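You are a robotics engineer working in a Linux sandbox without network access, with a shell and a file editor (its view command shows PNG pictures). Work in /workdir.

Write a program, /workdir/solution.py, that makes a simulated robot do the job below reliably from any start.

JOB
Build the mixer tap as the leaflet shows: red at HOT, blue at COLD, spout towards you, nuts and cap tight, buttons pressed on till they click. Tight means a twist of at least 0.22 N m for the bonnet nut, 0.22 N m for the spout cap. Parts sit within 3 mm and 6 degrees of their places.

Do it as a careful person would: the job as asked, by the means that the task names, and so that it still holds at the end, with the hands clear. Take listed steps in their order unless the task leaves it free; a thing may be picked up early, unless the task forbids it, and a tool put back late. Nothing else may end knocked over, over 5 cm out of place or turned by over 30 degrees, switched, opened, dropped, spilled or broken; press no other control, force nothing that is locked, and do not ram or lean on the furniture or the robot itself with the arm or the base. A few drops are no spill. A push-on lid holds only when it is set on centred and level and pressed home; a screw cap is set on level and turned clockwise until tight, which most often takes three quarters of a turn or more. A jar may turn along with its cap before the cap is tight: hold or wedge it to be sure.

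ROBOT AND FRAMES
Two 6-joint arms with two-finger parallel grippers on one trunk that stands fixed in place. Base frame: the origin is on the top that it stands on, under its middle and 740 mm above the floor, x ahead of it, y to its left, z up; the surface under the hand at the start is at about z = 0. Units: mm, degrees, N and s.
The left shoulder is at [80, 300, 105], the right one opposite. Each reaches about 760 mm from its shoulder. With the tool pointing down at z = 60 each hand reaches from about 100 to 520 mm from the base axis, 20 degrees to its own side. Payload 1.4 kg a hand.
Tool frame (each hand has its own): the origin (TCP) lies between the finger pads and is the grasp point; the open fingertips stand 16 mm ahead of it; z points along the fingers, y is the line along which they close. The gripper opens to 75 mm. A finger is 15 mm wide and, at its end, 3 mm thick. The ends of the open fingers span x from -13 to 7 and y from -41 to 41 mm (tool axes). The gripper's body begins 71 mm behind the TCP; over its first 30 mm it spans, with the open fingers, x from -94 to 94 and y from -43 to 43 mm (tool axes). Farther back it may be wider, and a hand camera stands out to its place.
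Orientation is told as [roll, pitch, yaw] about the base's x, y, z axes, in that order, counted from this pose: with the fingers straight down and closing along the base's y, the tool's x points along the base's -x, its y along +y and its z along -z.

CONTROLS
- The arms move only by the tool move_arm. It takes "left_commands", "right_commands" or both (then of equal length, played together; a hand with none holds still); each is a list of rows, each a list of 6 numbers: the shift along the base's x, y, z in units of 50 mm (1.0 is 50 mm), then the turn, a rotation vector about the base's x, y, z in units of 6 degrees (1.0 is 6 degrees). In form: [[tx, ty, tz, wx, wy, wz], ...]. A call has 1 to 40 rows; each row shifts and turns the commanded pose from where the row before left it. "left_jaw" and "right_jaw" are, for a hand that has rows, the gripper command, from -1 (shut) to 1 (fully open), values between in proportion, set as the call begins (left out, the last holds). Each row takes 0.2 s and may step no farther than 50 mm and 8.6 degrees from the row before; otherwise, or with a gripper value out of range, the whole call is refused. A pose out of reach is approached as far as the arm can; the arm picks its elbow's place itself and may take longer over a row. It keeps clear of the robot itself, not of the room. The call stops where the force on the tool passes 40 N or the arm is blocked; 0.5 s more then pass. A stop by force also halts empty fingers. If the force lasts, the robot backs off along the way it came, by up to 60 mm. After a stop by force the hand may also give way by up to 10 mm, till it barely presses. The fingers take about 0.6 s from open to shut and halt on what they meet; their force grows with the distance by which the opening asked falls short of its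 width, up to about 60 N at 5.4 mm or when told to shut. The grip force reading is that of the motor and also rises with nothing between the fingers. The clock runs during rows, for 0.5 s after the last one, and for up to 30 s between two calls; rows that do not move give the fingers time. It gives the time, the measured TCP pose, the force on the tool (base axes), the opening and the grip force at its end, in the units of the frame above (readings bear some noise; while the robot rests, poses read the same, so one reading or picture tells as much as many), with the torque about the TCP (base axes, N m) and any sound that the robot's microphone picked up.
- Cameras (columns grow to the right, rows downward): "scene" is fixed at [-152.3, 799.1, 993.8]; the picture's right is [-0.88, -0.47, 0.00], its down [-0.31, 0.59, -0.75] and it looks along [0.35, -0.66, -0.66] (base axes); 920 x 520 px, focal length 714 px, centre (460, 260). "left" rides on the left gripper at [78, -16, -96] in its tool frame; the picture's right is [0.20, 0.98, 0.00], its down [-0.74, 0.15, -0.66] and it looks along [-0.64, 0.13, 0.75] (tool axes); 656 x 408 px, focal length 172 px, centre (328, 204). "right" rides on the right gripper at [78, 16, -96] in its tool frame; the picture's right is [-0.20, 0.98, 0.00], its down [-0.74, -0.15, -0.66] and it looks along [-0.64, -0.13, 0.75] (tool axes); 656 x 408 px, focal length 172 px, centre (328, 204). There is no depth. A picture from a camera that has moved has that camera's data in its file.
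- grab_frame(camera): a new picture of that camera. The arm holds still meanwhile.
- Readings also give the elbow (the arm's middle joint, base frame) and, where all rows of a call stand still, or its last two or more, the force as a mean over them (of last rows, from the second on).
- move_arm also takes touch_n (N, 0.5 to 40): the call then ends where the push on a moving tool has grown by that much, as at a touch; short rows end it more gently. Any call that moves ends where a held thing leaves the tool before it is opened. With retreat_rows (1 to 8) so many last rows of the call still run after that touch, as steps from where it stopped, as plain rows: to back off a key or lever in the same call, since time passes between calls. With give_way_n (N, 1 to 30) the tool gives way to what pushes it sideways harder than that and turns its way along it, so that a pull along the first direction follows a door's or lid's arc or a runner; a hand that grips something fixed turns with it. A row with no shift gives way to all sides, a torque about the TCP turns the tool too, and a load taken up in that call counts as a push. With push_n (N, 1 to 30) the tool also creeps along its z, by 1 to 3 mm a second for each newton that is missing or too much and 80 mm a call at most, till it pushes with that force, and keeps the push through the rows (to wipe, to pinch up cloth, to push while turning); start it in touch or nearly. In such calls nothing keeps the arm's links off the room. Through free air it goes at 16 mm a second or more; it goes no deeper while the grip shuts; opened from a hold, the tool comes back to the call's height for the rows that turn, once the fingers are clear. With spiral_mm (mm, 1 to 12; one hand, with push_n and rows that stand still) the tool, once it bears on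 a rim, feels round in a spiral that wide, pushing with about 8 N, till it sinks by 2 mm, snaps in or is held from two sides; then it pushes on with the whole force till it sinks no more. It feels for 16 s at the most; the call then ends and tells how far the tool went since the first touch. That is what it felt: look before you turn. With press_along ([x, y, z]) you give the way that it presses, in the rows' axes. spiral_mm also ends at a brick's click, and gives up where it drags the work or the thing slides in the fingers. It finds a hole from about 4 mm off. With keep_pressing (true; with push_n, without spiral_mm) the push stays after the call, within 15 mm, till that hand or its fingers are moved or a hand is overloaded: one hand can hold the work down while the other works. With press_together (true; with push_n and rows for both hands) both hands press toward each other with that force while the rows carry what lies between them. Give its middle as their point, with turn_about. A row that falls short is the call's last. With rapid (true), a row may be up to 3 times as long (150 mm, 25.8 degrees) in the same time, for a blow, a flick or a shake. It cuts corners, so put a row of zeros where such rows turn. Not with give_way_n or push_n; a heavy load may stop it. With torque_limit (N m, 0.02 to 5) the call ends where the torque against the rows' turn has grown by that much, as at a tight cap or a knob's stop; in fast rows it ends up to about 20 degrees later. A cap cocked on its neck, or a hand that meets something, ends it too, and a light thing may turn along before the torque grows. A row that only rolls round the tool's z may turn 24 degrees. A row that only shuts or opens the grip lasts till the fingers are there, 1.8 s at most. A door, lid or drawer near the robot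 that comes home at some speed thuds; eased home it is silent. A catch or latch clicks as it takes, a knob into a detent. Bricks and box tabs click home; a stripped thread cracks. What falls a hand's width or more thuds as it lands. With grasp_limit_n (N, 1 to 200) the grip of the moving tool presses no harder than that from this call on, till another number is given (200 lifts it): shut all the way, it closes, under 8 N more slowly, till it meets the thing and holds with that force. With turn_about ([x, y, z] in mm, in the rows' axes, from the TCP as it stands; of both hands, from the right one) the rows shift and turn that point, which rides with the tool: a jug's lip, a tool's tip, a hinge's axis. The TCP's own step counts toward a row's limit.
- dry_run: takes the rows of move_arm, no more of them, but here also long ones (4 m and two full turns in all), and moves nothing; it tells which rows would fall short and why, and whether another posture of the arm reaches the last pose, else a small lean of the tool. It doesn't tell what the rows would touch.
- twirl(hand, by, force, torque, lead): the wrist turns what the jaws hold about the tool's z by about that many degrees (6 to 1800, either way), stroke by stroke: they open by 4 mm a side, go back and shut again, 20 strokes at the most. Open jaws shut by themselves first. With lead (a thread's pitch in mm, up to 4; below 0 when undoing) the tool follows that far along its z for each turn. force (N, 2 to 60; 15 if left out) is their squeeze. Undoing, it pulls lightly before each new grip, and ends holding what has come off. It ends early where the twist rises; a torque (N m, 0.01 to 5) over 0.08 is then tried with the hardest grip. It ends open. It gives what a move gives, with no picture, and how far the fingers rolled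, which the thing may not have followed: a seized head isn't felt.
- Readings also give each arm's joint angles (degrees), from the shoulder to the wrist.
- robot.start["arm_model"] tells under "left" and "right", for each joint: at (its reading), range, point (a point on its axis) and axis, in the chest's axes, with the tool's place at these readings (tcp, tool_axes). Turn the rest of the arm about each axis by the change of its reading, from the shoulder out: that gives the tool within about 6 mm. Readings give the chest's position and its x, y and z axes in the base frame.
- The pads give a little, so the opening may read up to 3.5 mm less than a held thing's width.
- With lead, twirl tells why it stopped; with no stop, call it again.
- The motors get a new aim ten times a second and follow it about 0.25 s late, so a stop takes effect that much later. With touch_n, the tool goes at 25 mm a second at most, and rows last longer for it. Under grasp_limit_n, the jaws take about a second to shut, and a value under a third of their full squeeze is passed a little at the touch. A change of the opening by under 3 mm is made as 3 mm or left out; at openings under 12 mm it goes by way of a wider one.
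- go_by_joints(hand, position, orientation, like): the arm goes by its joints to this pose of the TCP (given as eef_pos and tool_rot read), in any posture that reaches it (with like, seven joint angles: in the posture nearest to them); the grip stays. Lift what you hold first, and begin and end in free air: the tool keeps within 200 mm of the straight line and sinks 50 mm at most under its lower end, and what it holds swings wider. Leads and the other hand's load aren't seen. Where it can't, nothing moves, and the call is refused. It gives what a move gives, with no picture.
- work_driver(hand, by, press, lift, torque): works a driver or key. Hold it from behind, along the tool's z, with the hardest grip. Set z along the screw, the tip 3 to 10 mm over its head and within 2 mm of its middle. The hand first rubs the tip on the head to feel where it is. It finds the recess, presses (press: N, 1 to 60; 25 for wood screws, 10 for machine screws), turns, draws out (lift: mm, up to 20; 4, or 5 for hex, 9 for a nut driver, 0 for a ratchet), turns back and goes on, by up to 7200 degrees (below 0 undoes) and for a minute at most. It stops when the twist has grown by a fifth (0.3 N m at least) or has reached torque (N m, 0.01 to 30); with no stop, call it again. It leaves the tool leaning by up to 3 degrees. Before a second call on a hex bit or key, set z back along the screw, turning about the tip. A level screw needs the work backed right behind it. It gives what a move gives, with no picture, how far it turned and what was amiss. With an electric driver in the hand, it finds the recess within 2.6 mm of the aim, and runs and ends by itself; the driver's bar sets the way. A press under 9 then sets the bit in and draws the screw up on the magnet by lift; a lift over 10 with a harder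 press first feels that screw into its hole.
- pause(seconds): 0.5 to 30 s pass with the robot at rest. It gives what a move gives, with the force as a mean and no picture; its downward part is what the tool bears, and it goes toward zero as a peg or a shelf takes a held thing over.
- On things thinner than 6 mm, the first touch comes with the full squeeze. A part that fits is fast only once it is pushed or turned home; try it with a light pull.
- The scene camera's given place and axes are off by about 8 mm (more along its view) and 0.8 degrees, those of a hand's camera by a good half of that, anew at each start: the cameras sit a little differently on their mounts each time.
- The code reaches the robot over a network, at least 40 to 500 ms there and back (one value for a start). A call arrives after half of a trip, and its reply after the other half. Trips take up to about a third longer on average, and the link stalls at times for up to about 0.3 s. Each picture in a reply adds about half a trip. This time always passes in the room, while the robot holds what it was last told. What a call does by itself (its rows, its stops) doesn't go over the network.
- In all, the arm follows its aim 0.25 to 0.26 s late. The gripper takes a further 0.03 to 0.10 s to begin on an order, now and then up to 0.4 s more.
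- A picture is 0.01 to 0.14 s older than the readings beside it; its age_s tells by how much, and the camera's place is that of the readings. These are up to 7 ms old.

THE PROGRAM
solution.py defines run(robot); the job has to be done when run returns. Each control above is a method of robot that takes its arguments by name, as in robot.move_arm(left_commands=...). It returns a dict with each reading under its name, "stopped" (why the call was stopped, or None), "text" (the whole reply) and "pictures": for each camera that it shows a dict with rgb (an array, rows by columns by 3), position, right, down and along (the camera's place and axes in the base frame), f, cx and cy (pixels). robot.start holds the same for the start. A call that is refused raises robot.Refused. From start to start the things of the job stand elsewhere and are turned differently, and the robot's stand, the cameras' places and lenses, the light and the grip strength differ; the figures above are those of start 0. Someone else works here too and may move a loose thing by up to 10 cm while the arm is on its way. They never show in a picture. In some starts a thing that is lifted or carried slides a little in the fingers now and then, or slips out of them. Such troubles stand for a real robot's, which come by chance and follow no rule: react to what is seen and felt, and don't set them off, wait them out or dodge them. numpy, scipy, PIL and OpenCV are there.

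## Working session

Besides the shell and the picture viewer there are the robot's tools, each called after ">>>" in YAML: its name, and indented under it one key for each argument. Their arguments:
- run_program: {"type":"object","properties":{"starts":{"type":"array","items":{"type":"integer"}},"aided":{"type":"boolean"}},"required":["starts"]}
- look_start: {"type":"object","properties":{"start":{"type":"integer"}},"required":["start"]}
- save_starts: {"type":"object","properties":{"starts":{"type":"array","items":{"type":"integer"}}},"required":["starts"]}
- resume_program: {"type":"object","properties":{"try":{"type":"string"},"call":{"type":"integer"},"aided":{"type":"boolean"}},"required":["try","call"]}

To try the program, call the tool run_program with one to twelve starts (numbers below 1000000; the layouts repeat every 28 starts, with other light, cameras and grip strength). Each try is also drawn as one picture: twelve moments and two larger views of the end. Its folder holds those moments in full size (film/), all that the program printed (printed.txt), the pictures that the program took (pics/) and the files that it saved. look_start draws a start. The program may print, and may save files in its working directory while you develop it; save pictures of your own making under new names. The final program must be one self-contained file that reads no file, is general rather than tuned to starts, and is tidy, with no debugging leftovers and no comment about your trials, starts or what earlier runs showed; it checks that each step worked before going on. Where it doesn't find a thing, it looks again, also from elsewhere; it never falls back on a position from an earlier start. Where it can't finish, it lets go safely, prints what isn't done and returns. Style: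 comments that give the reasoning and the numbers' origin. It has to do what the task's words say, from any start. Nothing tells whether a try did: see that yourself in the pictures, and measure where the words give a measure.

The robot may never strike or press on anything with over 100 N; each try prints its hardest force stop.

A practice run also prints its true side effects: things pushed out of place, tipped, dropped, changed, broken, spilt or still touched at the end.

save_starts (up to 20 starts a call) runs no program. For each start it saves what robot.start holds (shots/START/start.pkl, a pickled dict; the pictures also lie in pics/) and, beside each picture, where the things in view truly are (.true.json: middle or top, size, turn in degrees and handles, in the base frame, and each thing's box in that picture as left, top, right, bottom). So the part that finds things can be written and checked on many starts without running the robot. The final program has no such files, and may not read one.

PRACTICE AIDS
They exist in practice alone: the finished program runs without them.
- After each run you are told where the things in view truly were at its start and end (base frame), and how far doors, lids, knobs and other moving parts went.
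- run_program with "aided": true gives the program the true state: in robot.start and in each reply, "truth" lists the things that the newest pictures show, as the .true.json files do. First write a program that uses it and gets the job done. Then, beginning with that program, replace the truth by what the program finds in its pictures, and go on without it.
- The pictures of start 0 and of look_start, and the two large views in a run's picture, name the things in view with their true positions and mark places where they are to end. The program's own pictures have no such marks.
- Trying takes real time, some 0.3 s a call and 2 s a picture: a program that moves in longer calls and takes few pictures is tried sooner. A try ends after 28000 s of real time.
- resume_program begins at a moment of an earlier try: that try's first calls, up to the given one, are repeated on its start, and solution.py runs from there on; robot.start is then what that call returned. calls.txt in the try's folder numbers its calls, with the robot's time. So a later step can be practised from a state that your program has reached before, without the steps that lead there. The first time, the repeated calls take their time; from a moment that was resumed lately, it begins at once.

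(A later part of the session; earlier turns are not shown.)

```bash
cd /workdir && cat src/35_find.py
```

```text
# ---------------------------------------------------------------------------- finding

# The part of the table that the arms reach, as a grid of cells.
CELL, CORNER = 2.0, np.array([40.0, -580.0])
XS, YS = np.arange(CORNER[0], 720, CELL), np.arange(CORNER[1], 440, CELL)
GRID = np.stack(np.meshgrid(XS, YS, indexing="ij"), -1)

# Middle and half width of each colour, as logarithms of brightness, red/green and blue/green,
# all counted from those of the table's wood: that takes out the light and the camera's cast.
COLOURS = {
    "wood": ((-0.2, 0, 0), (0.8, 0.08, 0.15)),
    "teak": ((-0.7, 0.12, 0.07), (0.3, 0.09, 0.15)),
    "dark": ((-0.8, -0.16, 0.3), (0.55, 0.12, 0.17)),
    "pale": ((0.3, -0.16, 0.28), (0.65, 0.1, 0.14)),
    "white": ((0.6, -0.16, 0.28), (0.4, 0.1, 0.14)),
    "brass": ((-0.3, 0.1, -0.95), (0.9, 0.25, 0.65)),
    "red": ((-0.6, 0.9, 0.1), (0.8, 0.55, 0.45)),
    "blue": ((-0.5, -0.55, 0.9), (0.8, 0.5, 0.45)),
}


# The headings to try for a thing that is round, that has two like ends, or neither.
ROUND, LONG, POINTED = (0,), tuple(range(0, 180, 4)), tuple(range(0, 360, 4))
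YAWS = range(0, 360, 5)


def slants(*rings):
    """Rotations that tip a thing over by so many degrees, each towards so many sides."""
    return [turn(tip * side) for tip, count in rings for side in circle(1, 0, count=count)]


def tumbles(headings):
    """The attitudes to try for a thing that has fallen."""
    if headings == ROUND:
        return slants((0, 1), (20, 6), (40, 12), (65, 16), (90, 24), (120, 16), (150, 8), (180, 1))
    if headings == LONG:
        return [tip @ turn(angle * UP) for tip in slants((0, 1), (12, 8), (25, 12)) for angle in LONG[::2]]
    return [turn(angle * UP) @ turn([0, dip, 0]) @ turn([roll, 0, 0])
            for angle in range(0, 360, 6) for roll in range(-150, 151, 30)
            for dip in -11 * np.cos(roll * RAD) + np.array([-21, -14, -7, 0, 7, 14])]


def at_height(xy, z):
    return np.concatenate([xy, np.full(xy.shape[:-1] + (1,), z)], -1)


class Search:
    """Looks for things in several pictures at once: first by colour, then by their edges."""

    def __init__(self, scene, views):
        self.scene, self.views, self.layers, self.maps = scene, views, {}, {}
        self.heed = {view: view.clear for view in views}  # the pixels whose colour counts
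        self.novel = {}                                   # and those whose edges do
        for view in views:
            if view.tint is None:
                view.tint = self.tint(view).astype(np.float16)

    @staticmethod
    def tint(view):
        """A picture's colours, counted from the commonest warm colour on the table."""
        logs = np.log(cv2.GaussianBlur(view.rgb.astype(np.float32), (0, 0), 0.7) + 4)
        tint = cv2.transform(logs, np.array([[1 / 3] * 3, [1, -1, 0], [0, -1, 1]]))
        spots = at_height(GRID[40:230:5, 60:-90:5].reshape(-1, 2), 0)
        uv = view.project(spots[view.inside(spots)])[None]
        seen = sample(tint, uv)[0][sample(view.clear, uv)[0] > 0] if uv.size else np.zeros((0, 3))
        seen = seen[seen[:, 2] < -0.28]
        if len(seen) < 30:
            return np.full_like(tint, 9)
        some = seen[::len(seen) // 200 + 1]
        crowd = np.exp(-(((some[:, None] - some) / (0.25, 0.04, 0.07)) ** 2).sum(2)).sum(1)
        alike = (np.abs(seen - some[crowd.argmax()]) < (0.4, 0.08, 0.15)).all(1)
        return tint - np.median(seen[alike], 0)

    def looks(self, colour, points):
        """For each picture: how much some points have the colour, and how well they are seen."""
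        points = points.astype(np.float32)
        middle, width = np.array(COLOURS[colour], np.float32)
        for view in self.views:
            if (view, colour) not in self.maps:
                distance = (((view.tint - middle) / width) ** 2).sum(2)
                self.maps[view, colour] = (255 / (1 + distance ** 3)).astype(np.uint8)
            local = (points - view.eye.astype(np.float32)) @ view.axes.astype(np.float32)
            depth = np.maximum(local[..., 2:], 1)
            uv = local[..., :2] / depth * view.focal + view.centre
            yield (sample(self.maps[view, colour], uv) / np.float32(255),
                   sample(self.heed[view], uv) * (250 ** 2 / (local * local).sum(2)) ** 1.5)

    def share(self, colour, points):
        """The same as a mean over the pictures, the nearer ones counting for more."""
        looks = list(self.looks(colour, points))
        return sum(a * b for a, b in looks) / (sum(b for _, b in looks) + 0.02)

    def layer(self, colour, z):
        key = colour, round(z / 2) * 2
        if key not in self.layers:
            self.layers[key] = self.share(colour, at_height(GRID, key[1]))
        return self.layers[key]

    def by_colour(self, shape, z, attitudes, area, count=8):
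        """The likeliest poses of a shape with its origin at height z: (score, p, R)."""
        best, which = np.zeros(GRID.shape[:2], np.float32), np.zeros(GRID.shape[:2], int)
        for number, R in enumerate(attitudes):
            score = np.zeros_like(best)
            for colour, point, weight in shape.skin:
                x, y, up = R @ point
                move = np.array([[1, 0, -round(y / CELL)], [0, 1, -round(x / CELL)]], np.float32)
                score += weight * cv2.warpAffine(self.layer(colour, z + up), move, best.shape[::-1],
                                                 flags=cv2.INTER_NEAREST)
            which[score > best] = number
            best = np.maximum(best, score)
        best = cv2.GaussianBlur(best, (0, 0), 0.7) * area
        peaks = np.argwhere((best == cv2.dilate(best, np.ones((11, 11)))) & (best > 0.08))
        peaks = sorted(map(tuple, peaks), key=lambda cell: -best[cell])[:count]
        return [(best[cell], np.r_[GRID[cell], z], attitudes[which[cell]]) for cell in peaks]

    def by_edges(self, shape, p, R, turns):
        """The pose near by at which the shape's edges are met best: (score, p, R)."""
        others = [t for t in self.scene.known() if t.hand is None] + [Thing("guess", shape, p, R)]
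        sights = []
        for view in sorted(self.views, key=lambda view: np.linalg.norm(view.eye - p))[:7]:
            marks = shape.edges((view.eye - p) @ R)
            points = marks[:, :3] @ R.T + p
            shown = ~self.scene.hidden(points, view, others)
            shown &= sample(view.clear, view.project(points)[None])[0] > 0
            if shown.sum() > 0.25 * len(marks):
                normals = view.normals(points[shown], marks[shown, 3:6] @ R.T)[1]
                weight = shown.mean() * (250 / np.linalg.norm(view.eye - p)) ** 2
                sights.append((view, points[shown] - p, normals, weight))
        best = (0.0, p, 0.0)
        for step, count in ((1.5, 4), (0.5, 2)) if sights else ():
            steps = np.arange(-count, count + 1) * step
            places = best[1] + at_height(np.stack(np.meshgrid(steps, steps), -1).reshape(-1, 2), 0)
            for angle in best[2] + (steps / 2 if turns else np.zeros(1)):
                score = sum(weight * view.agreement(view.project(
                    places[:, None] + offsets @ turn(angle * UP).T), normals).mean(1)
                    for view, offsets, normals, weight in sights)
                score = score / (sum(sight[3] for sight in sights) + 0.1)
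                if score.max() > best[0]:
                    best = (score.max(), places[score.argmax()], angle)
        return best[0], best[1], turn(best[2] * UP) @ R

    def candidates(self, shape, z, attitudes, area):
        """Poses that both colour and edges speak for, the best first: (colour, edges, p, R)."""
        found = [(colour, *self.by_edges(shape, p, R, len(attitudes) > 1))
                 for colour, p, R in self.by_colour(shape, z, attitudes, area)]
        return sorted(found, key=lambda guess: -guess[0] ** 0.5 * guess[1])

    def fallen(self, shape, attitudes, near, within, heights):
        """The best pose for a shape that may lie anyhow on a relief: (share of edges met, p, R)."""
        known = relief([thing for thing in self.scene.known() if thing.hand is None])
        # The leaflet, down to its foot, and the walls: nothing rests on them.
        steep = (cv2.dilate(np.uint8(heights > np.maximum(known, 45)), disc(30)) > 0) & (heights > known)
        heights = heights * ~steep
        for view in self.views:
            self.heed[view] = view.clear * self.before_table(view, steep)
            self.novel[view] = self.heed[view] * self.unexplained(view)

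        def best(guesses, count):
            nudged = [(colour, *self.nudge(Thing("guess", shape, p, R))) for colour, p, R in guesses]
            nudged = sorted(nudged, key=lambda guess: -guess[0] ** 0.3 * guess[1])[:count]
            found = [(colour, *self.refine(guess)) for colour, _, guess in nudged]
            return [(colour, score, p, R) for colour, score, p, R in found
                    if p[2] + shape.lowest(R) > -4 and gap(shape, p, R, heights) < 5]

        found = best(self.in_space(shape, attitudes, near, within, known + 999 * steep, heights), 30)
        for _ in range(2):  # the edges pull from a few pixels only, so try the best ones turned a little
            found = sorted(found, key=lambda guess: -guess[0] ** 0.3 * guess[1])[:4]
            turns = [turn(angle * axis) for axis in np.eye(3) for angle in (-20, -10, -4, 4, 10, 20)]
            found += best([(colour, p + (R - R @ by) @ shape.middle, R @ by)
                           for colour, _, p, R in found for by in turns], 12)
        return max(found, key=lambda guess: guess[0] ** 0.3 * guess[1], default=(0, 0, None, None))[1:]

    @staticmethod
    def before_table(view, steep):
        """Which pixels have the table for a background."""
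        pixels = np.stack(np.meshgrid(*map(np.arange, view.clear.shape[::-1])), -1)
        rays = at_height(pixels - view.centre, view.focal) @ view.axes.T
        feet = view.eye - rays * view.eye[2] / np.minimum(rays[..., 2:], -1)
        return (rays[..., 2] < -1) & ~under(steep, feet)

    def unexplained(self, view):
        """Which pixels are not on an edge of a thing that is known."""
        novel = np.ones_like(view.clear)
        for thing, marks in self.scene.in_sight(view).items():
            if thing.hand is None:
                points, along = marks[:, :3] @ thing.R.T + thing.p, 2.5 * marks[:, 3:6] @ thing.R.T
                strokes = view.project(np.stack([points - along, points + along], 1))
                cv2.polylines(novel, list((strokes * 16).round().astype(np.int32)), False, 0, 2, shift=4)
        return novel

    def in_space(self, shape, attitudes, near, within, taken, heights):
        """As by_colour, but at all heights above what is taken, resting on a relief: (score, p, R)."""
        step = np.clip(shape.size / 4, 2.5, 5)
        skin = [(colour, point - shape.middle, weight) for colour, point, weight in shape.flesh]
        pad = int(max(np.linalg.norm(point) for _, point, _ in skin) / step) + 2
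        low = np.r_[np.maximum(near[:2] - within, (60, -480)), 0]
        high = np.r_[np.minimum(near[:2] + within, (650, 400)), 135]
        ranges = [a + step * np.arange(-pad, (b - a) // step + pad) for a, b in zip(low, high)]
        cells = np.stack(np.meshgrid(*ranges, indexing="ij"), -1)
        free = cells[..., 2] > under(taken, cells[:, :, :1]) - 2
        space = {colour: np.array([self.share(colour, slab) for slab in cells]) * free
                 for colour in {colour for colour, _, _ in skin}}
        inner = (slice(pad, -pad),) * 3
        cells, found = cells[inner], []
        borne = under(cv2.dilate(heights, disc(min(shape.size, 60))), cells[:, :, :1])
        for R in attitudes:
            score = np.zeros(cells.shape[:3], np.float32)
            for colour, point, weight in skin:
                first = pad + (R @ point / step).round().astype(int)
                score += np.float32(weight) * space[colour][tuple(map(slice, first, first + score.shape))]
            drop = R[2] @ shape.middle - shape.lowest(R)
            score *= (cells[..., 2] > drop - step) & (cells[..., 2] < borne + drop + step)
            for _ in range(6):
                cell = np.unravel_index(score.argmax(), score.shape)
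                found.append((score[cell], cells[cell] - R @ shape.middle, R))
                score[tuple(slice(max(0, k - 5), k + 6) for k in cell)] = 0
        found = [guess for guess in found if guess[0] > 0.1 and gap(shape, *guess[1:], heights) < 12]
        return sorted(found, key=lambda guess: -guess[0])[:500]

    def sight(self, guess):
        """The edge samples of a guess that the four nearest pictures should show."""
        others = [thing for thing in self.scene.known() if thing.hand is None] + [guess]
        middle, sight = guess.middle(), {}
        for view in sorted(self.views, key=lambda view: (not view.inside(middle),
                                                         np.linalg.norm(view.eye - middle)))[:4]:
            marks = guess.shape.edges((view.eye - guess.p) @ guess.R)
            points = marks[:, :3] @ guess.R.T + guess.p
            shown = ~self.scene.hidden(points, view, others)
            shown &= sample(view.clear, view.project(points)[None])[0] > 0
            if shown.sum() > 6:
                sight[view] = marks[shown]
        return sight

    def nudge(self, guess):
        """Shifts a guess by up to 10 mm to where it meets most edges that are unexplained."""
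        steps = np.arange(-10, 10.1, 1.25)
        shifts = np.stack(np.meshgrid(steps, steps, steps), -1).reshape(-1, 3)
        score, count = np.zeros(len(shifts)), 0.3 * len(guess.shape.marks)
        for view, marks in self.sight(guess).items():
            points, uv, normals = Scene.drawn(guess, marks, view)
            moves = view.project(points.mean(0) + shifts) - view.project(points.mean(0))
            reach = min(int(np.abs(moves).max()) + 1, 25)
            uv = uv + np.stack(np.meshgrid(*[np.arange(-reach, reach + 1.0)] * 2), -1).reshape(-1, 1, 2)
            chart = (view.agreement(uv, normals) * sample(self.novel[view], uv)).sum(1)
            score += sample(chart.reshape(2 * reach + 1, -1), moves[None] + reach)[0]
            count += len(marks)
        score *= guess.p[2] + shifts[:, 2] + guess.shape.lowest(guess.R) > -3
        guess.p = guess.p + shifts[score.argmax()]
        return score.max() / count, guess

    def refine(self, guess):
        """Slides and turns a guess on to the pictures' nearest edges: (share of edges met, p, R)."""
        shape = guess.shape
        stiffness = np.diag(np.r_[1, 1, 1, np.full(3, (shape.size * RAD) ** 2)])
        for reaches in ((4, 3, 3), (2.5, 2, 2, 1.5)):
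            sight = self.sight(guess)
            for reach in reaches:
                middle, matrix, vector = guess.middle(), stiffness.copy(), np.zeros(6)
                for view, marks in sight.items():
                    points, uv, normals = Scene.drawn(guess, marks, view)
                    off, trust = view.nearest_edges(uv, normals, reach)
                    pulls = view.pulls(points, normals) @ free_twists(middle)
                    weight = trust / (1 + (off / (0.4 * reach)) ** 2)
                    matrix, vector = matrix + (pulls.T * weight) @ pulls, vector + (pulls.T * weight) @ off
                step = np.linalg.solve(matrix, vector)
                guess.R = turn(step[3:]) @ guess.R
                guess.p = middle + step[:3] - guess.R @ shape.middle
        met, count = 0, 0.3 * len(shape.marks)
        for view, marks in self.sight(guess).items():
            novel = sample(self.novel[view], Scene.drawn(guess, marks, view)[1][None])[0] > 0
            met += novel.any() and novel.sum() * self.scene.support(guess, marks[novel], view)
            count += (novel.sum() + len(marks)) / 2
        return met / count, guess.p, guess.R
```

```bash
cd /workdir && cat src/40_room.py src/50_arm.py
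```

```text
# ---------------------------------------------------------------------------- obstacles

def outline(points):
    """The cells' polygon under some points, as OpenCV draws it with four fraction bits."""
    return cv2.convexHull(((points[:, :2] - CORNER) / CELL * 16)[:, ::-1].round().astype(np.int32))


def disc(radius):
    cells = np.arange(-int(radius / CELL), int(radius / CELL) + 1) * CELL
    return (np.hypot(*np.meshgrid(cells, cells)) <= radius + 0.5).astype(np.uint8)


def relief(things, ground=None, apart_from=None):
    """The height of the things' tops over each cell, but for solids near an upright axis."""
    heights = np.zeros(GRID.shape[:2], np.float32) if ground is None else ground.copy()
    lumps = [solid.corners @ thing.R.T + thing.p for thing in things for solid in thing.shape.solids]
    drawn = np.zeros_like(heights)
    for corners in sorted(lumps, key=lambda corners: corners[:, 2].max()):
        if apart_from is None or np.linalg.norm(corners[:, :2] - apart_from[:2], axis=1).max() > 33:
            cv2.fillConvexPoly(drawn, outline(corners), float(corners[:, 2].max()), shift=4)
    return np.maximum(heights, drawn)


def under(heights, points):
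    """The values of a map (or of several) under some points."""
    cells = np.clip(((points[..., :2] - CORNER) / CELL).round().astype(int), 0, (len(XS) - 1, len(YS) - 1))
    return heights[..., cells[..., 0], cells[..., 1]]


def gap(shape, p, R, heights):
    """How far a shape with the pose p, R floats above a relief."""
    points = shape.cloud @ R.T + p
    return (points[:, 2] - under(heights, points)).min()


def furniture(search, things):
    """Heights of all that is not a part, wherever no picture shows the table's wood, and the
    y of the wall on the right."""
    looks = list(search.looks("wood", at_height(GRID, 0)))
    seen = sum(weight > 0.03 for _, weight in looks)
    wood = np.max([share * (weight > 0.03) for share, weight in looks], 0) > 0.4
    wood = cv2.morphologyEx(wood.astype(np.uint8), cv2.MORPH_CLOSE, disc(3)) > 0
    parts = cv2.dilate(relief(things), disc(14)) > 0
    other = cv2.morphologyEx((~wood & ~parts & (seen > 0)).astype(np.uint8), cv2.MORPH_OPEN, disc(5))
    heights = 40 * other.astype(np.float32)  # the pads and plates that lie about are lower
    # Walls stand 10 mm beyond the table's right and back edges.
    right = YS[np.argmax(wood[(XS > 130) & (XS < 480)].mean(0) > 0.4)]
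    back = XS[::-1][np.argmax(wood[::-1, (YS > 130) & (YS < 330)].mean(1) > 0.4)]
    heights[(GRID[..., 0] > back) | (GRID[..., 1] < right)] = 0
    heights[(GRID[..., 0] > back + 10) | (GRID[..., 1] < right - 10)] = 900
    # The leaflet covers the table from its foot to the back, and leans back by 0.64 mm a mm.
    covered = ~wood[(XS > back - 90) & (XS < back - 30)]
    span = cv2.morphologyEx((covered.mean(0) > 0.8).astype(np.uint8), cv2.MORPH_OPEN, np.ones((80, 1)))
    span = (span.ravel() > 0) & (YS > right) & (YS < 250)
    if span.any():
        foot = XS[::-1][np.argmax(wood[::-1, span].mean(1) > 0.5)]
        slope = np.clip(8 + (XS - foot) / 0.64, 0, 270) * (XS > foot)
        heights[:, span] = np.maximum(heights[:, span] * (XS <= foot)[:, None], slope[:, None])
    for y in (300, -300):  # the arms' own bases; Arm.reaches keeps clear of what is higher
        heights[np.linalg.norm(GRID - (60, y), axis=2) < 42] = 60
    return relief(search.scene.props, heights), right - 10


class Obstacles:
    """A height map, grown by several margins, that clouds of points are tried against."""
    MARGINS = (0, 2, 5, 9, 15)

    def __init__(self, heights):
        self.heights = heights
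        grown = [cv2.dilate(heights, disc(margin)) for margin in self.MARGINS]
        self.grown = np.array([h + margin * 0.7 * (h > 0) for h, margin in zip(grown, self.MARGINS)])

    def lifts(self, points):
        """For each margin: how far the points would have to rise to keep it."""
        return (under(self.grown, points) - points[:, 2]).max(1)

    def clearance(self, points):
        """The widest margin that the points keep, or -1 if they touch something."""
        return max([-1] + [m for m, lift in zip(self.MARGINS, self.lifts(points)) if lift <= 0])


# ---------------------------------------------------------------------------- moving

@lru_cache(None)
def hand_cloud(side, opening):
    """Points all over the hand; a finger's slanted back touches things sooner than it seems to."""
    camera = Solid([(x, side * y, z) for x in (60, 98) for y in (2, 34) for z in (-125, -78)])
    back = [(-13, 0, 13), (-13, 2, 13), (-85, 0, -54), (-85, 25, -54), (-45, 0, -54), (-45, 20, -54)]
    backs = [Solid([(x, sign * (opening / 2 + out), z) for x, out, z in back]) for sign in (1, -1)]
    return np.vstack([hand_shape(side, opening).cloud, camera.surface(10), *(solid.surface() for solid in backs)])


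def row(pose, next_pose):
    """The row of move_arm that leads from one pose to the next."""
    return np.r_[(next_pose[0] - pose[0]) / 50, turn_of(next_pose[1] @ pose[1].T) / 6]


class Arm(Model):
    """Moves the tool to true poses: the model turns them into the readings to aim for."""
    # Degrees by which friction leaves each joint short of its aim.
    FRICTION = np.array([0.1, 0.1, 0.1, 0.4, 0.5, 0.45])
    # dry_run objects where the hand comes this near to the shoulder's axis or to the upper arm's.
    SHOULDER, UPPER_ARM = 49, 22

    def __init__(self, robot, scene, name):
        super().__init__(scene, robot.start, name)
        self.robot, self.scene = robot, scene
        self.order = self.read  # the pose last commanded; rows are steps from it
        self.in_step = False    # whether that is known exactly: a stop leaves it anywhere near
        self.load = self.gripped = self.taken_from = None
        self.clicks = 0
        self.reply = robot.start
        self.wall = -np.inf     # y of the wall on the right, once it has been seen

    def bearing(self, p):
        x, y, _ = p - self.chain.points[0]
        return np.arctan2(y, x) / RAD

    def joints_for(self, p, R, margin):
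        """The joint readings at which the tool truly has this pose; None if out of reach."""
        tilt, shift = self.stand()
        bearing = self.bearing(p)
        seed = np.array([bearing, 20, 75, 65, 90, wrapped(bearing - heading(R))])
        q, reached = self.chain.inverse(tilt.T @ (p - shift), tilt.T @ R, seed)
        q = q - self.bent(q - self.bent(q)[0])[0]
        return q if reached and self.chain.margin(q) > margin and q[2] > 15 else None

    def reaches(self, p, R, margin, opening=75):
        """Whether a pose is so many degrees within the joints' ranges, with the hand off the
        robot and the arm off the wall."""
        q = self.joints_for(p, R, margin)
        # The elbow is straight at 14 degrees; near that, the soft arm steers badly.
        if q is None or q[2] < 35 + 5 * margin:
            return False
        at, tool, axes, (base, shoulder, elbow, pitch, yaw, _) = self.chain.forward(q)
        points = hand_cloud(self.side, opening) @ tool.T + at
        # The joints' housings reach 55 mm from their axes; the yaw motor sticks out by 58 mm.
        rightmost = min(elbow[1] - 55, pitch[1] - 55, (yaw - 22 * self.side * axes[4])[1] - 36)
        return (rightmost + self.errors[self.SHIFT][1] > self.wall + 10 + margin
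                and np.linalg.norm((p - base * (1, -1, 1))[:2]) > 190  # room for the other arm
                and distance(points, shoulder * (1, 1, 0), shoulder) > self.SHOULDER + margin / 3
                and distance(points, shoulder, elbow) > self.UPPER_ARM)

    def allowed(self, poses, lead_in=()):
        """Whether the arm's own control would let it pass these poses. Asked only near its base,
        where reaches() is not exact."""
        if min(np.linalg.norm((p - self.chain.points[0])[:2]) for p, _ in poses) > 190:
            return True
        if any(self.joints_for(*pose, margin=-2) is None for pose in poses):
            return False
        lead_in = [pose for pose in lead_in if self.joints_for(*pose, margin=0) is not None]
        orders = [self.order] + self.orders(lead_in + poses[::-(len(poses) // 40 + 1)][::-1])
        rows = [step.tolist() for step in map(row, orders, orders[1:])]
        try:
            text = self.robot.dry_run(**{self.name + "_commands": rows})["text"]
        except self.robot.Refused:  # too long a way to be judged
            return True
        return all(int(number) <= len(lead_in) for number in re.findall(r"row (\d+)", text))

    def may_visit(self, poses):
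        """The same for poses that are come at from open space, with 3 mm to spare."""
        foot, (p, R) = self.chain.points[0] * (1, 1, 0), poses[0]
        out = unit((p - foot) * (1, 1, 0))
        lead_in = (foot + 260 * out + 100 * UP, attitude(self.bearing(p))), (p + 60 * out, R)
        return self.allowed([(p - 3 * out, R) for p, R in poses], lead_in)

    def call(self, control, **arguments):
        try:
            self.reply = getattr(self.robot, control)(**arguments)
        except self.robot.Refused as refusal:
            raise Trouble(f"{control} was refused ({refusal})") from refusal
        self.note(self.reply)
        self.listen(self.reply)
        return self.reply

    def listen(self, reply):
        sounds = [line for line in reply["text"].splitlines() if "heard" in line]
        self.clicks += any("snap" in line or "click" in line for line in sounds)

    def lose_step(self):
        self.order, self.in_step = self.read, False

    def send(self, poses, rest=2, opening=None, **options):
        """Commands a list of poses, one a row, then rests for some rows; tells what stopped it."""
        rows, poses = [], [self.order] + poses
        for step in map(row, poses, poses[1:]):
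            count = int(max(np.linalg.norm(step[:3]), np.linalg.norm(step[3:]) * 6 / 8.4) / 0.98) + 1
            rows += [(step / count).tolist()] * count
        rows += [[0.0] * 6] * rest
        if opening is not None:
            options[self.name + "_jaw"] = float(np.clip(opening / 37.5 - 1, -1, 1))
        for first in range(0, len(rows), 40):
            reply = self.call("move_arm", **{self.name + "_commands": rows[first:first + 40]}, **options)
            stopped = reply["stopped"] or ("out of reach" if "out of reach" in reply["text"] else None)
            if self.load and ("left the tool" in reply["text"] or self.opening < self.gripped / 2):
                part, self.load = self.load, None
                part.lose()
                self.lose_step()
                raise Trouble(f"the {part.name} slipped out of the fingers")
            if stopped:
                self.lose_step()
                return stopped
        self.order = poses[-1]
        return None

    def orders(self, poses):
        """What to command for some true poses, leading each joint by its friction."""
        last, orders = self.q, []
        for p, R in poses:
            q = self.joints_for(p, R, margin=-2)
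            if q is None:
                raise Trouble(f"the {self.name} hand cannot reach {p.round()}")
            if np.abs(q - last).max() > 1e-6 or not orders:
                lead = self.FRICTION * np.tanh((q - last) / 0.15)
            ordered = np.clip(q + lead, *(self.chain.limits + (0.3, -0.3)).T)
            orders.append(self.chain.forward(ordered)[:2])
            last = q
        return orders

    def follow(self, poses, rest=2, **options):
        return self.send(self.orders(poses), rest, **options)

    def go(self, poses, **options):
        """Follows poses through free air; where the arm ends up then tells what was commanded."""
        stopped = self.follow(poses, **options)
        if stopped:
            raise Trouble(f"the {self.name} hand was stopped on its way ({stopped})")
        missed = self.q - self.joints_for(*poses[-1], margin=-9)
        ordered = self.chain.inverse(*self.order, self.q)[0]
        self.order = self.chain.forward(ordered + missed * (0.3 if self.in_step else 0.9))[:2]
        self.in_step = True

    def rise(self, height, rest=2):
        self.go(self.line(self.p + height * UP, self.R, min(10, height / 2.5)), rest=rest)

    def touch(self, p, R, force):
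        """Goes slowly towards a pose until the push on the tool has grown by so many N."""
        step = min(5, np.linalg.norm(p - self.p) / 4 + 0.5)
        return self.follow(self.line(p, R, step), touch_n=force) is not None

    def push(self, force, rows, **options):
        """Presses straight down; the arm's own control then decides what is commanded."""
        self.send([], rest=rows, push_n=force, press_along=[0, 0, -1], **options)
        self.lose_step()

    def settle(self, p, R, within=0.5, tries=3):
        """Corrects the pose until the fingertips are near enough to it."""
        for _ in range(tries):
            off = self.p - p + 12 * (self.R - R)[:, 2]
            if np.linalg.norm(off * (1, 1, 0.6)) < within:
                break
            self.go(self.line(p, R, 15))

    def line(self, p, R, step, start=None):
        """Poses on the straight way to a pose, step mm or a quarter as many degrees apart."""
        p0, R0 = start or (self.p, self.R)
        spin = turn_of(R @ R0.T)
        count = int(max(np.linalg.norm(p - p0), 4 * np.linalg.norm(spin)) / step) + 1
        return [(p0 + (p - p0) * k / count, turn(spin * k / count) @ R0) for k in range(1, count + 1)]

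    def route(self, p, R, obstacles, opening=None):
        """Up, across above the obstacles, and down to a pose. If need be, the way bows out
        towards the middle of the table, and the hand does its turning there."""
        opening = min(75, 2 * np.ceil(max(self.opening, opening or 0) / 2))
        yaws = [self.bearing(at) + wrapped(heading(axes) - self.bearing(at))
                for at, axes in ((self.p, self.R), (p, R))]
        first, last = turn(-yaws[0] * UP) @ self.R, turn(-yaws[1] * UP) @ R
        spin = turn_of(last @ first.T)
        length = max(np.linalg.norm((p - self.p)[:2]), 4 * abs(yaws[1] - yaws[0]), 4 * np.linalg.norm(spin))
        inwards = ((290, -150 * self.side, 0) - (p + self.p) / 2) * (1, 1, 0)
        # At least 45 mm up, over any part that was moved unnoticed; at 90, over the shoulder.
        for bow, (begin, end), floor in product((0, 40, 90), ((0, 1), (0, 0.6), (0.4, 1), (0.3, 0.7)), (45, 90)):
            shares = np.linspace(0, 1, int((length + 2 * bow) / (end - begin) / 14) + 2)[:, None]
            places = self.p + (p - self.p) * shares + bow * np.sin(np.pi * shares) * unit(inwards)
            levels = [turn((yaws[0] + (yaws[1] - yaws[0]) * s) * UP) @ turn(spin * s) @ first
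                      for s in np.interp(shares[:, 0], (begin, end), (0, 1))]
            poses = self.crossing(places, levels, floor, obstacles, opening)
            if poses:
                # A pose that is given twice lets the lagging arm catch up at a corner.
                up = self.line(np.r_[self.p[:2], poses[0][0][2]], poses[0][1], 25)
                way = up + up[-1:] + poses[2:-1:2] + poses[-1:] * 2 + self.line(p, R, 20, poses[-1])
                if self.allowed(way):
                    return way
        raise Trouble(f"the {self.name} hand finds no way to {p.round()}")

    def crossing(self, places, levels, floor, obstacles, opening):
        """Lifts poses clear of the obstacles, or gives None. Where the wrist cannot point down
        at that height, the hand leans outwards."""
        cloud = hand_cloud(self.side, opening)
        if self.load:
            cloud = np.vstack([cloud, self.load.shape.cloud @ self.load.R.T + self.load.p])
        bearings = [turn(self.bearing(at) * UP) for at in places]
        apart = np.abs(np.subtract.outer(*[np.arange(len(places))] * 2))
        leans = np.zeros(len(places))
        for _ in range(14):
            axes = [turn(-lean * way[:, 1]) @ level for way, level, lean in zip(bearings, levels, leans)]
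            needs, kept = [], []
            for at, tool in zip(places, axes):
                points = cloud @ tool.T + at
                lifts = [lift for lift in obstacles.lifts(points) if lift < 200]  # more is a wall
                needs.append(at[2] + max([floor - points[:, 2].min(), *lifts]))
                kept.append(len(lifts))
            if min(kept) < max(1, min(3, kept[0], kept[-1])) and min(kept[1:]) < 3:
                return None
            needs = cv2.dilate(np.array(needs), np.ones((5, 1))).ravel()
            needs[0], needs[-1] = max(needs[0], places[0, 2]), max(needs[-1], places[-1, 2])
            tops = np.minimum(np.maximum.accumulate(needs), np.maximum.accumulate(needs[::-1])[::-1])
            poses = [(np.r_[at[:2], top], tool) for at, top, tool in zip(places, tops, axes)]
            short = np.array([self.joints_for(*pose, margin=0.5) is None for pose in poses])
            if not short.any():
                return poses if all(self.reaches(*pose, 0, opening) for pose in poses[2:-2]) else None
            leans = np.max(leans + 4 * short - 3 * apart, 1)
        return None

    def look(self):
        reply = self.robot.grab_frame(camera=self.name)
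        self.listen(reply)
        view = View(self, reply["pictures"][self.name])
        nudge = 0.4 * (view.tcp - self.read[0])  # each reading has its own noise, so only in part
        self.bias, self.read = self.bias + nudge, (self.read[0] + nudge, self.read[1])
        self.scene.absorb(view)
        return view
```

```bash
cd /workdir && sed -n 1,400p src/60_job.py
```

```text
# ---------------------------------------------------------------------------- the job

class Kind(NamedTuple):
    """How a kind of part is found, held and mounted; lengths in mm."""
    stands: float    # height of its foot as it is laid out
    width: float     # between the fingers
    tips: float      # height of the fingertips over its foot: low to hold it, high to let it in
    spare: float     # how much higher they may be if something is in the way
    lean: int        # degrees that the hand may lean and still push it home without tilting it
    gates: tuple     # heights of its foot at which it meets a post or a stem
    lowest: float = 0        # and at which the fingers can take it no farther
    headings: tuple = ROUND  # to try in the search


STEM_TOP = 113
KINDS = {  # in the order of the search: large and plain things first
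    "base plate": Kind(14, 55, -3, 4.7, 40, (MIDDLE_TOP, SIDE_TOP), 34.5, LONG),
    "deck cover": Kind(0, 58, 4, 6, 40, (MIDDLE_TOP, SIDE_TOP), 0, LONG),
    "spout": Kind(8, 41, 4, 8, 35, (MIDDLE_TOP,), 0, POINTED),
    "bell cover": Kind(0, 51, 8, 10, 25, (STEM_TOP, 80)),
    "tap knob": Kind(0, 43, 5, 10, 20, (STEM_TOP,)),
    "spout cap": Kind(0, 40, 3, 5, 20, (MIDDLE_TOP,), MIDDLE_TOP - 3),
    "bonnet nut": Kind(0, 39, 2.5, 6, 15, (STEM_TOP, STEM_TOP - 10, SIDE_TOP), SIDE_TOP - 3),
    "bearing ring": Kind(0, 41, 1.5, 3.3, 20, (MIDDLE_TOP,)),
    "hot cartridge": Kind(6, 10, 34, 12, 10, (SIDE_TOP,)),
    "cold cartridge": Kind(6, 10, 34, 12, 10, (SIDE_TOP,)),
    "diverter": Kind(6, 15, 16, 5, 10, (MIDDLE_TOP,), 95),
    "hot button": Kind(0, 20, 2.5, 4, 10, (STEM_TOP,)),
    "cold button": Kind(0, 20, 2.5, 4, 10, (STEM_TOP,)),
    "valve seat": Kind(0, 19, 4.5, 2.3, 10, (SIDE_TOP,), 70.7),
}
REVERSIBLE = ("valve seat", "bearing ring", "diverter")  # their two ends are alike
OVER = turn([0, 180, 0])
# How much higher than usual the fingers hold these to screw them on. A stroke of twirl ends up
# to 3 mm higher or lower; under a nut there is room, under the cap lies a ring that drags the spout.
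SCREWED = {"bonnet nut": -4, "spout cap": 2}
THREAD = 2  # mm a turn

# The leaflet's steps: the part, its post and the height of its foot when it is home.
HOT, MIDDLE, COLD = PITCH, 0.0, -PITCH
LEAFLET = [("base plate", MIDDLE, BOARD), ("deck cover", MIDDLE, 35.2),
           ("valve seat", HOT, 38), ("valve seat", COLD, 38),
           ("hot cartridge", HOT, 47.5), ("cold cartridge", COLD, 47.5),
           ("bonnet nut", HOT, 65.8), ("bonnet nut", COLD, 65.8),
           ("bell cover", HOT, 51), ("bell cover", COLD, 51),
           ("tap knob", HOT, 84.3), ("tap knob", COLD, 84.3),
           ("hot button", HOT, 108.5), ("cold button", COLD, 108.5),
           ("diverter", MIDDLE, 80), ("bearing ring", MIDDLE, 51), ("spout", MIDDLE, 59.3),
           ("bearing ring", MIDDLE, 91.7), ("spout cap", MIDDLE, 99)]

# Places (x, y, z), yaws and leans from which the hands' cameras cover the table, well above
# the tallest post; the last of each is where that hand waits while the other one works.
ROUNDS = {
    "right": [((330, -200, 155), 0, 5), ((330, -90, 155), 45, 8), ((400, -20, 150), 25, 25),
              ((220, -60, 150), 20, 0), ((190, -220, 150), 10, 0), ((210, -370, 150), -20, 0),
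              ((340, -370, 150), -15, 5), ((450, -340, 150), -10, 20), ((430, -190, 155), 10, 20),
              ((230, -300, 160), 0, 3)],
    "left": [((540, 200, 120), -20, 35), ((470, 170, 140), -10, 20), ((330, 200, 140), 0, 5), ((300, 60, 140), -50, 10),
             ((200, 190, 140), -10, 0), ((210, 410, 165), 30, 3)],
}


class Handle(NamedTuple):
    """A stretch of a part that the fingers can close on, in the part's frame."""
    tips: np.ndarray  # the point of its axis that the fingertips reach down to
    axes: np.ndarray  # z is that axis
    width: float
    spare: float


def usual_handle(part):
    kind = KINDS[part.name]
    return Handle(kind.tips * UP, np.eye(3), kind.width, kind.spare)


def handles(part):
    """Where a part can be taken as it lies now, to be put somewhere else."""
    usual = usual_handle(part)
    if part.name == "spout":  # the tube serves to roll it, and if the hub is hemmed in
        tube = [Handle(np.array([x, 0, 10.8 - 0.3 * x]), aligning(UP, np.array([1, 0, -0.3])), 18, 3)
                for x in (-60, -85)]
        return [usual] * int(slant(part.R) < 35) + tube
    if KINDS[part.name].headings == LONG:
        return [usual._replace(tips=usual.tips + (0, y, 0)) for y in (0, 45, -45)]
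    if slant(part.R) > 135:
        return [usual._replace(tips=(part.shape.top - min(6, 0.2 * part.shape.top)) * UP, axes=OVER)]
    return [usual]


class Hold(NamedTuple):
    """How the hand sits on a handle: its yaw about the axis and its lean from it, in degrees."""
    handle: Handle
    yaw: float
    lean: float

    def axes(self):
        return self.handle.axes @ attitude(self.yaw, self.lean)

    def centre(self):
        """The pads' last 5 mm lie on the axis; a fingertip is 14 mm wide."""
        height = 5 * np.cos(self.lean * RAD) + 7 * abs(np.sin(self.lean * RAD))
        return self.handle.tips + height * self.handle.axes[:, 2]


class Plan(NamedTuple):
    cost: float
    take: Hold
    put: Hold
    tilt: float  # degrees by which the part is still tilted when it is let go


class Grasp:
    """The hand round a part that has the pose p, R, opened wider than the part by the gape."""

    def __init__(self, arm, part, p, R, hold, obstacles, gape=10):
        self.hold, self.opening, self.R = hold, min(75, hold.handle.width + gape), R @ hold.axes()
        self.p = p + R @ hold.centre() - 11 * self.R[:, 2]
        self.up = unit(UP - self.R[2, 1] * self.R[:, 1])  # the steepest way out, along the pads
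        # The fingertips stay 1 mm above what is under them, the rest 3 degrees off the table.
        cloud = hand_cloud(arm.side, self.opening)
        points = cloud @ self.R.T + self.p
        low = -(points[:, 2] + 0.06 * cloud[:, 2]).min()
        self.lift = max(0, obstacles.lifts(points)[0] + 1.6, low) / self.up[2]
        self.p = self.p + min(self.lift, 12) * self.up
        self.room = obstacles.clearance(cloud @ self.R.T + self.p)
        along = abs(self.up @ R @ hold.handle.axes[:, 2])
        self.fits = (self.room >= 0 and self.lift * along < hold.handle.spare
                     and self.lift ** 2 * (1 - along ** 2) < 4.7 ** 2)  # the pads still cover the axis
        top = max(part.shape.summit(p, R), (p + R @ hold.centre())[2] + hold.handle.width / 2 * (along < 0.7))
        self.hover = (top + 8 - (self.p + 16 * self.R[:, 2])[2]) / self.up[2]

    def pose(self, up=0.0):
        return self.p + up * self.up, self.R


class Job:
    def __init__(self, robot):
        self.scene = Scene()
        self.right, self.left = (Arm(robot, self.scene, name) for name in ("right", "left"))
        self.body = self.scene.add("body", SHAPES["body"], swell=0)
        self.body.loose = False
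        self.parts = [self.scene.add(name, SHAPES[name]) for name, _, _ in LEAFLET]
        self.spout = next(part for part in self.parts if part.name == "spout")
        self.steps = list(LEAFLET)  # those that are still to do
        self.ground = None

    # ------------------------------------------------------------------------ looking round

    def standing(self, but=None):
        return [thing for thing in self.scene.known() if thing.hand is None and thing is not but]

    def obstacles(self, but=None, apart_from=None):
        return Obstacles(relief(self.standing(but), self.ground, apart_from))

    def around(self, part, handle):
        """What the hand has to keep clear of as it takes a part; at the spout's hub, the tube counts."""
        return self.obstacles(None, part.p) if part is self.spout and not handle.tips[0] else self.obstacles(part)

    def survey(self):
        scene, views = self.scene, []
        for arm in (self.right, self.left):
            arm.go(arm.line(np.r_[arm.p[:2] - (15, 0), 150], attitude(0, 8), 30), rest=0)
            for place, yaw, lean in ROUNDS[arm.name]:
                arm.go(arm.line(np.array(place, float), attitude(yaw, lean), 35), rest=3)
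                views.append(arm.look())
                if self.body.p is None:
                    self.find_body(views[-1])
            if self.body.p is None:
                raise Trouble("the tap's body is not to be seen")
        scene.pin(self.body)
        for _ in range(2):  # each part that is found places the cameras better for the rest
            self.review(views)
            search = Search(scene, views)
            for name in KINDS:
                for part in self.parts:
                    if part.name == name and part.p is None:
                        self.find(part, search)
            scene.props = [Thing("prop", PROPS[part.name], part.p, part.R)
                           for part in self.standing() if part.name in PROPS]
        self.ground, self.right.wall = furniture(search, self.standing() + scene.props)

    def review(self, views):
        """Fits the scene to earlier pictures once more."""
        for view in views:
            self.scene.absorb(view)
        for arm in (self.right, self.left):
            arm.note(arm.reply)

    def find_body(self, view):
        """The red and the blue label tell roughly where the body is; its edges do the rest."""
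        headings = [turn(angle * UP) for angle in range(-45, 46, 3)]
        found = Search(self.scene, [view]).by_colour(self.body.shape, 0, headings, 1.0)
        if found and found[0][0] > 0.6:
            self.scene.put(self.body, *found[0][1:], (25, 25, 0, 0, 0, 6))
            self.scene.absorb(view)

    def find(self, part, search):
        """Looks for a part that stands as it was laid out."""
        kind = KINDS[part.name]
        attitudes = [turn(angle * UP) for angle in kind.headings]
        found = search.candidates(part.shape, kind.stands, attitudes, relief(self.standing()) < kind.stands + 3)
        found = [guess for guess in found if guess[0] > 0.45 and guess[1] > 0.33]
        if found:
            self.scene.put(part, *max(found, key=lambda guess: guess[0] * guess[1] ** 2)[2:], (2, 2, 0.2, 0, 0, 1))

    def seek(self, part):
        """Looks for a part in any pose: round where it was lost, then all over the table."""
        part.sought, views = True, []
        everywhere = [(arm, np.array(place, float), yaw, lean) for arm in (self.right, self.left)
                      for place, yaw, lean in ROUNDS[arm.name]]

        def search(stops, near, within):
            views.extend(filter(None, (self.view_from(*stop) for stop in stops)))
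            return Search(self.scene, views).fallen(part.shape, tumbles(KINDS[part.name].headings), near,
                                                    within, relief(self.standing(), self.ground))

        for stops, within in ((self.three_sides(part.last_place, 150), 130), (everywhere, 700)):
            score, p, R = search(stops, part.last_place, within)
            if 0.3 < score < 0.7:  # clutter scores up to 0.45, a clear view of the part over 0.7
                score, p, R = search(self.three_sides(p + R @ part.shape.cloud.mean(0), 105), p, 50)
            if score > 0.45:
                if part.name in REVERSIBLE and slant(R) > 90:
                    p, R = p + part.shape.top * R[:, 2], R @ OVER
                if abs(R[2, 2]) > 0.99 and p[2] + part.shape.lowest(R) < 3 and part is not self.spout:
                    R = aligning(R[:, 2], np.sign(R[2, 2]) * UP) @ R  # flat on the table
                    self.scene.put(part, np.r_[p[:2], -part.shape.lowest(R)], R, (2, 2, 0.2, 0, 0, 1))
                else:
                    self.scene.put(part, p, R, (1.5, 1.5, 1.5, 4, 4, 4))
                return self.review(views)

    def three_sides(self, near, height):
        """Viewpoints round a place, for the nearer hand."""
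        arm = self.right if near[1] < 30 else self.left
        base = arm.chain.points[0] * (1, 1, 0)
        out = (near - base) * (1, 1, 0)
        above = base + np.clip(np.linalg.norm(out) - 20, 170, 460) * unit(out) + height * UP
        return [(arm, above, arm.bearing(near) + yaw, 5) for yaw in (70, 0, -70)]

    def view_from(self, arm, place, yaw, lean):
        """A picture from a place, or None. If it must, the hand leans farther outwards, or
        keeps higher or nearer to the middle of the table."""
        inwards, obstacles = unit(((300, -150 * arm.side, 0) - place) * (1, 1, 0)), self.obstacles()
        for shift, height, more in product((0, 40, 80), (place[2], 150), (0, 8, 16, 24, 32)):
            p = np.r_[(place + shift * inwards)[:2], height]
            R = turn(-more * turn(arm.bearing(p) * UP)[:, 1]) @ attitude(yaw, lean)
            if arm.reaches(p, R, 1) and obstacles.clearance(hand_cloud(arm.side, 75) @ R.T + p) >= 5:
                try:
                    self.travel(arm, p, R, 75)
                    return arm.look()
                except Trouble as trouble:
                    print(f"Leaving out a viewpoint: {trouble}.")
        return None

    def watch(self, arm):
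        """Takes a picture, and gives up the place of any loose part that it should show well but doesn't."""
        view = arm.look()
        gone = [thing for thing, marks in view.sight.items()
                if thing.loose and thing.hand is None and thing.support < 0.27
                and len(marks) > 20 and np.linalg.norm(thing.p - view.eye) < 300 and view.inside(thing.middle(), 50)]
        for thing in gone:
            thing.lose()
        if gone:
            raise Trouble(f"the {gone[0].name} is not where it was")
        return view

    def confirm(self, arm, part):
        view = self.watch(arm)
        if part is self.spout and not part.loose and part in view.sight:
            self.scene.swing(part, view)
        if (part.support or 0) < 0.35:
            part.lose()
            raise Trouble(f"the {part.name} is not where it should be")

    # ------------------------------------------------------------------------ planning

    @staticmethod
    def best_grasp(arm, part, p, R, holds, obstacles, rise=None):
        """The cost of the best of some holds on a part at p, R, coming from above, and its grasp."""
        options = []
        for hold in holds:
            tool = R @ hold.axes()
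            aside = abs(wrapped(heading(tool) - arm.bearing(p + R @ hold.centre())))
            if aside > 112 or tool[2, 2] > -0.45:
                continue
            grasp = Grasp(arm, part, p, R, hold, obstacles)
            failures = sum(np.linalg.norm((p - place)[:2]) < 15 and abs(wrapped(heading(tool) - failed)) < 20
                           for place, failed in part.tried)
            if grasp.fits:
                cost = 60 / (grasp.room + 1.5) + aside / 20 + 20 * abs(tool[2, 1]) + 2 * grasp.lift + 5 * failures
                options.append((cost, grasp))
        for cost, grasp in sorted(options, key=lambda option: option[0]):
            poses = [grasp.pose(rise or grasp.hover), grasp.pose()]
            if all(arm.reaches(*pose, 3, grasp.opening) for pose in poses) and arm.may_visit(poses):
                return cost, grasp
        return None

    def plan(self, arm, part, handle, p, R, rise, most, slack=0):
        """The cheapest way for a hand that leans at most so far from a handle's axis to take a
        part and set it down at the pose p, R, coming from so many mm above. The part may stay
        tilted by the slack."""
        here, there, best = self.around(part, handle), self.obstacles(part, p if p[2] > BOARD - 1 else None), None
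        choices = {ROUND: [(YAWS, YAWS)],
                   LONG: [([by], [by + end]) for by in (90, -90) for end in (0, 180)],
                   POINTED: [([by], [by]) for by in (YAWS if handle.tips[0] else range(-40, 41, 10))]}
        slopes = np.array([slant(axes @ handle.axes) for axes in (part.R, R)])

        def effort(lean):
            """The nearer to straight down the hand points, the better."""
            return np.abs(abs(lean) - slopes).sum() / 4

        for lean in sorted(range(-most, most + 1, 5), key=effort):
            if best and best.cost < effort(lean) + 7:
                break
            tilt = np.clip(lean - np.sign(lean) * slopes[1], -slack, slack)
            for takes, puts in choices[KINDS[part.name].headings]:
                take = self.best_grasp(arm, part, part.p, part.R, [Hold(handle, yaw, lean) for yaw in takes], here)
                if take:
                    held = handle._replace(spare=min(handle.spare, max(4.7, take[1].lift + 1)))
                    put = self.best_grasp(arm, part, p, R, [Hold(held, yaw, lean - tilt) for yaw in puts], there, rise)
                    if put and (best is None or take[0] + put[0] + effort(lean) < best.cost):
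                        best = Plan(take[0] + put[0] + effort(lean), take[1].hold, put[1].hold, tilt)
        return best

    def relay_spot(self, part, R, shun=None):
        """A clear spot on the table between the two arms for a part with the axes R, or None."""
        free = (relief(self.standing(part), self.ground) == 0).astype(np.uint8)
        room = np.minimum(cv2.distanceTransform(free, cv2.DIST_L2, 5) * CELL, 35)
        cloud = part.shape.cloud @ R.T
        footprint = np.zeros((201, 201), np.uint8)
        cv2.fillConvexPoly(footprint, cv2.convexHull((cloud[:, 1::-1] / CELL + 100.5).astype(np.int32)), 1)
        room = cv2.erode(room, footprint)
        merit = room - 0.2 * np.linalg.norm(GRID + cloud[:, :2].mean(0) - (240, 0), axis=2) - 999 * (room < 5)
        if shun is not None:
            merit -= 999 * (np.linalg.norm(GRID - shun[:2], axis=2) < 110)
        if merit.max() > -999:
            return np.r_[GRID[np.unravel_index(merit.argmax(), merit.shape)], -part.shape.lowest(R)]
        return None

    def rests(self, part):
        """The attitudes to leave a part in, the best first, each with the limits for plan().

        The hand rights a toppled part by leaning one way as it takes it and the other way as it
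        sets it down. That turns it by a right angle at most and works only for some ways of lying,
        so it may be laid such a way first."""
        if part is self.spout:  # off its cradle it stands on its nozzle, 11 degrees nose down
            return [(turn(way * UP) @ turn([0, -11, 0]), 110, 0) for way in (0, 40, -40, 80, -80)]
        if KINDS[part.name].headings == LONG:
            return [(turn(way * UP) @ upright(part.R), 45, 0) for way in (0, 30, -30, 60, -60, 90)]
        if slant(part.R) < 30:
            return [(upright(part.R), 55, 0)]
        tipping = np.arctan2(part.shape.cloud[:, 0].max(), part.shape.top / 2) / RAD
        lying = [aligning(UP, turn(way * UP)[:, 0]) for way in (240, 0, 120, 45, 60, 180, 300)]
        if slant(part.R) > 135:
            return [(R, 60, 0.45 * (90 - tipping)) for R in lying] + [(OVER, 55, 0)]
        return [(upright(part.R), 75, 0.45 * tipping)] + [(R, 120, 0) for R in lying]

    # ------------------------------------------------------------------------ taking

    def travel(self, arm, p, R, opening=None):
        self.park(self.left if arm is self.right else self.right)
        arm.go(arm.route(p, R, self.obstacles(), opening), opening=opening)

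    def park(self, arm):
        place, yaw, lean = ROUNDS[arm.name][-1]
        if np.linalg.norm(arm.p - place) > 25:
            arm.go(arm.route(np.array(place, float), attitude(yaw, lean), self.obstacles()))

    def approach(self, arm, part, hold):
        """Brings the open fingers down round a part, steering by the pictures."""
        around = self.around(part, hold.handle)

        def grasp():
            return Grasp(arm, part, part.p, part.R, hold, around, gape)

        for gape in (22, 16, 10):
            if grasp().fits and grasp().room >= 5:
                break
        part.tried.append((part.p, heading(grasp().R)))
        top = grasp().hover
        self.travel(arm, *grasp().pose(top), grasp().opening)
        self.confirm(arm, part)
        arm.settle(*grasp().pose(top), within=gape / 4 - 1, tries=2)
        arm.go(arm.line(*grasp().pose(2.5), 10))
        self.confirm(arm, part)
        arm.settle(*grasp().pose(), within=0.8)

    def take(self, arm, part, hold):
        self.approach(arm, part, hold)
        opening, handle = arm.opening, hold.handle
        arm.send([], rest=5, opening=0, grasp_limit_n=200 if part is self.spout or handle.tips[1] else 40)
        if abs(arm.opening + 1.5 - handle.width) > 4:  # the pads give by about 1.5 mm
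            arm.send([], rest=4, opening=opening)
            part.lose()
            raise Trouble(f"the fingers did not close on the {part.name}")
        # The pads centre the handle and square it to themselves.
        centre, R = (part.p + part.R @ hold.centre() - arm.p) @ arm.R, arm.R.T @ part.R
        axis = R @ handle.axes[:, 2]
        R = aligning(axis, axis * (1, 0, 1)) @ R
```

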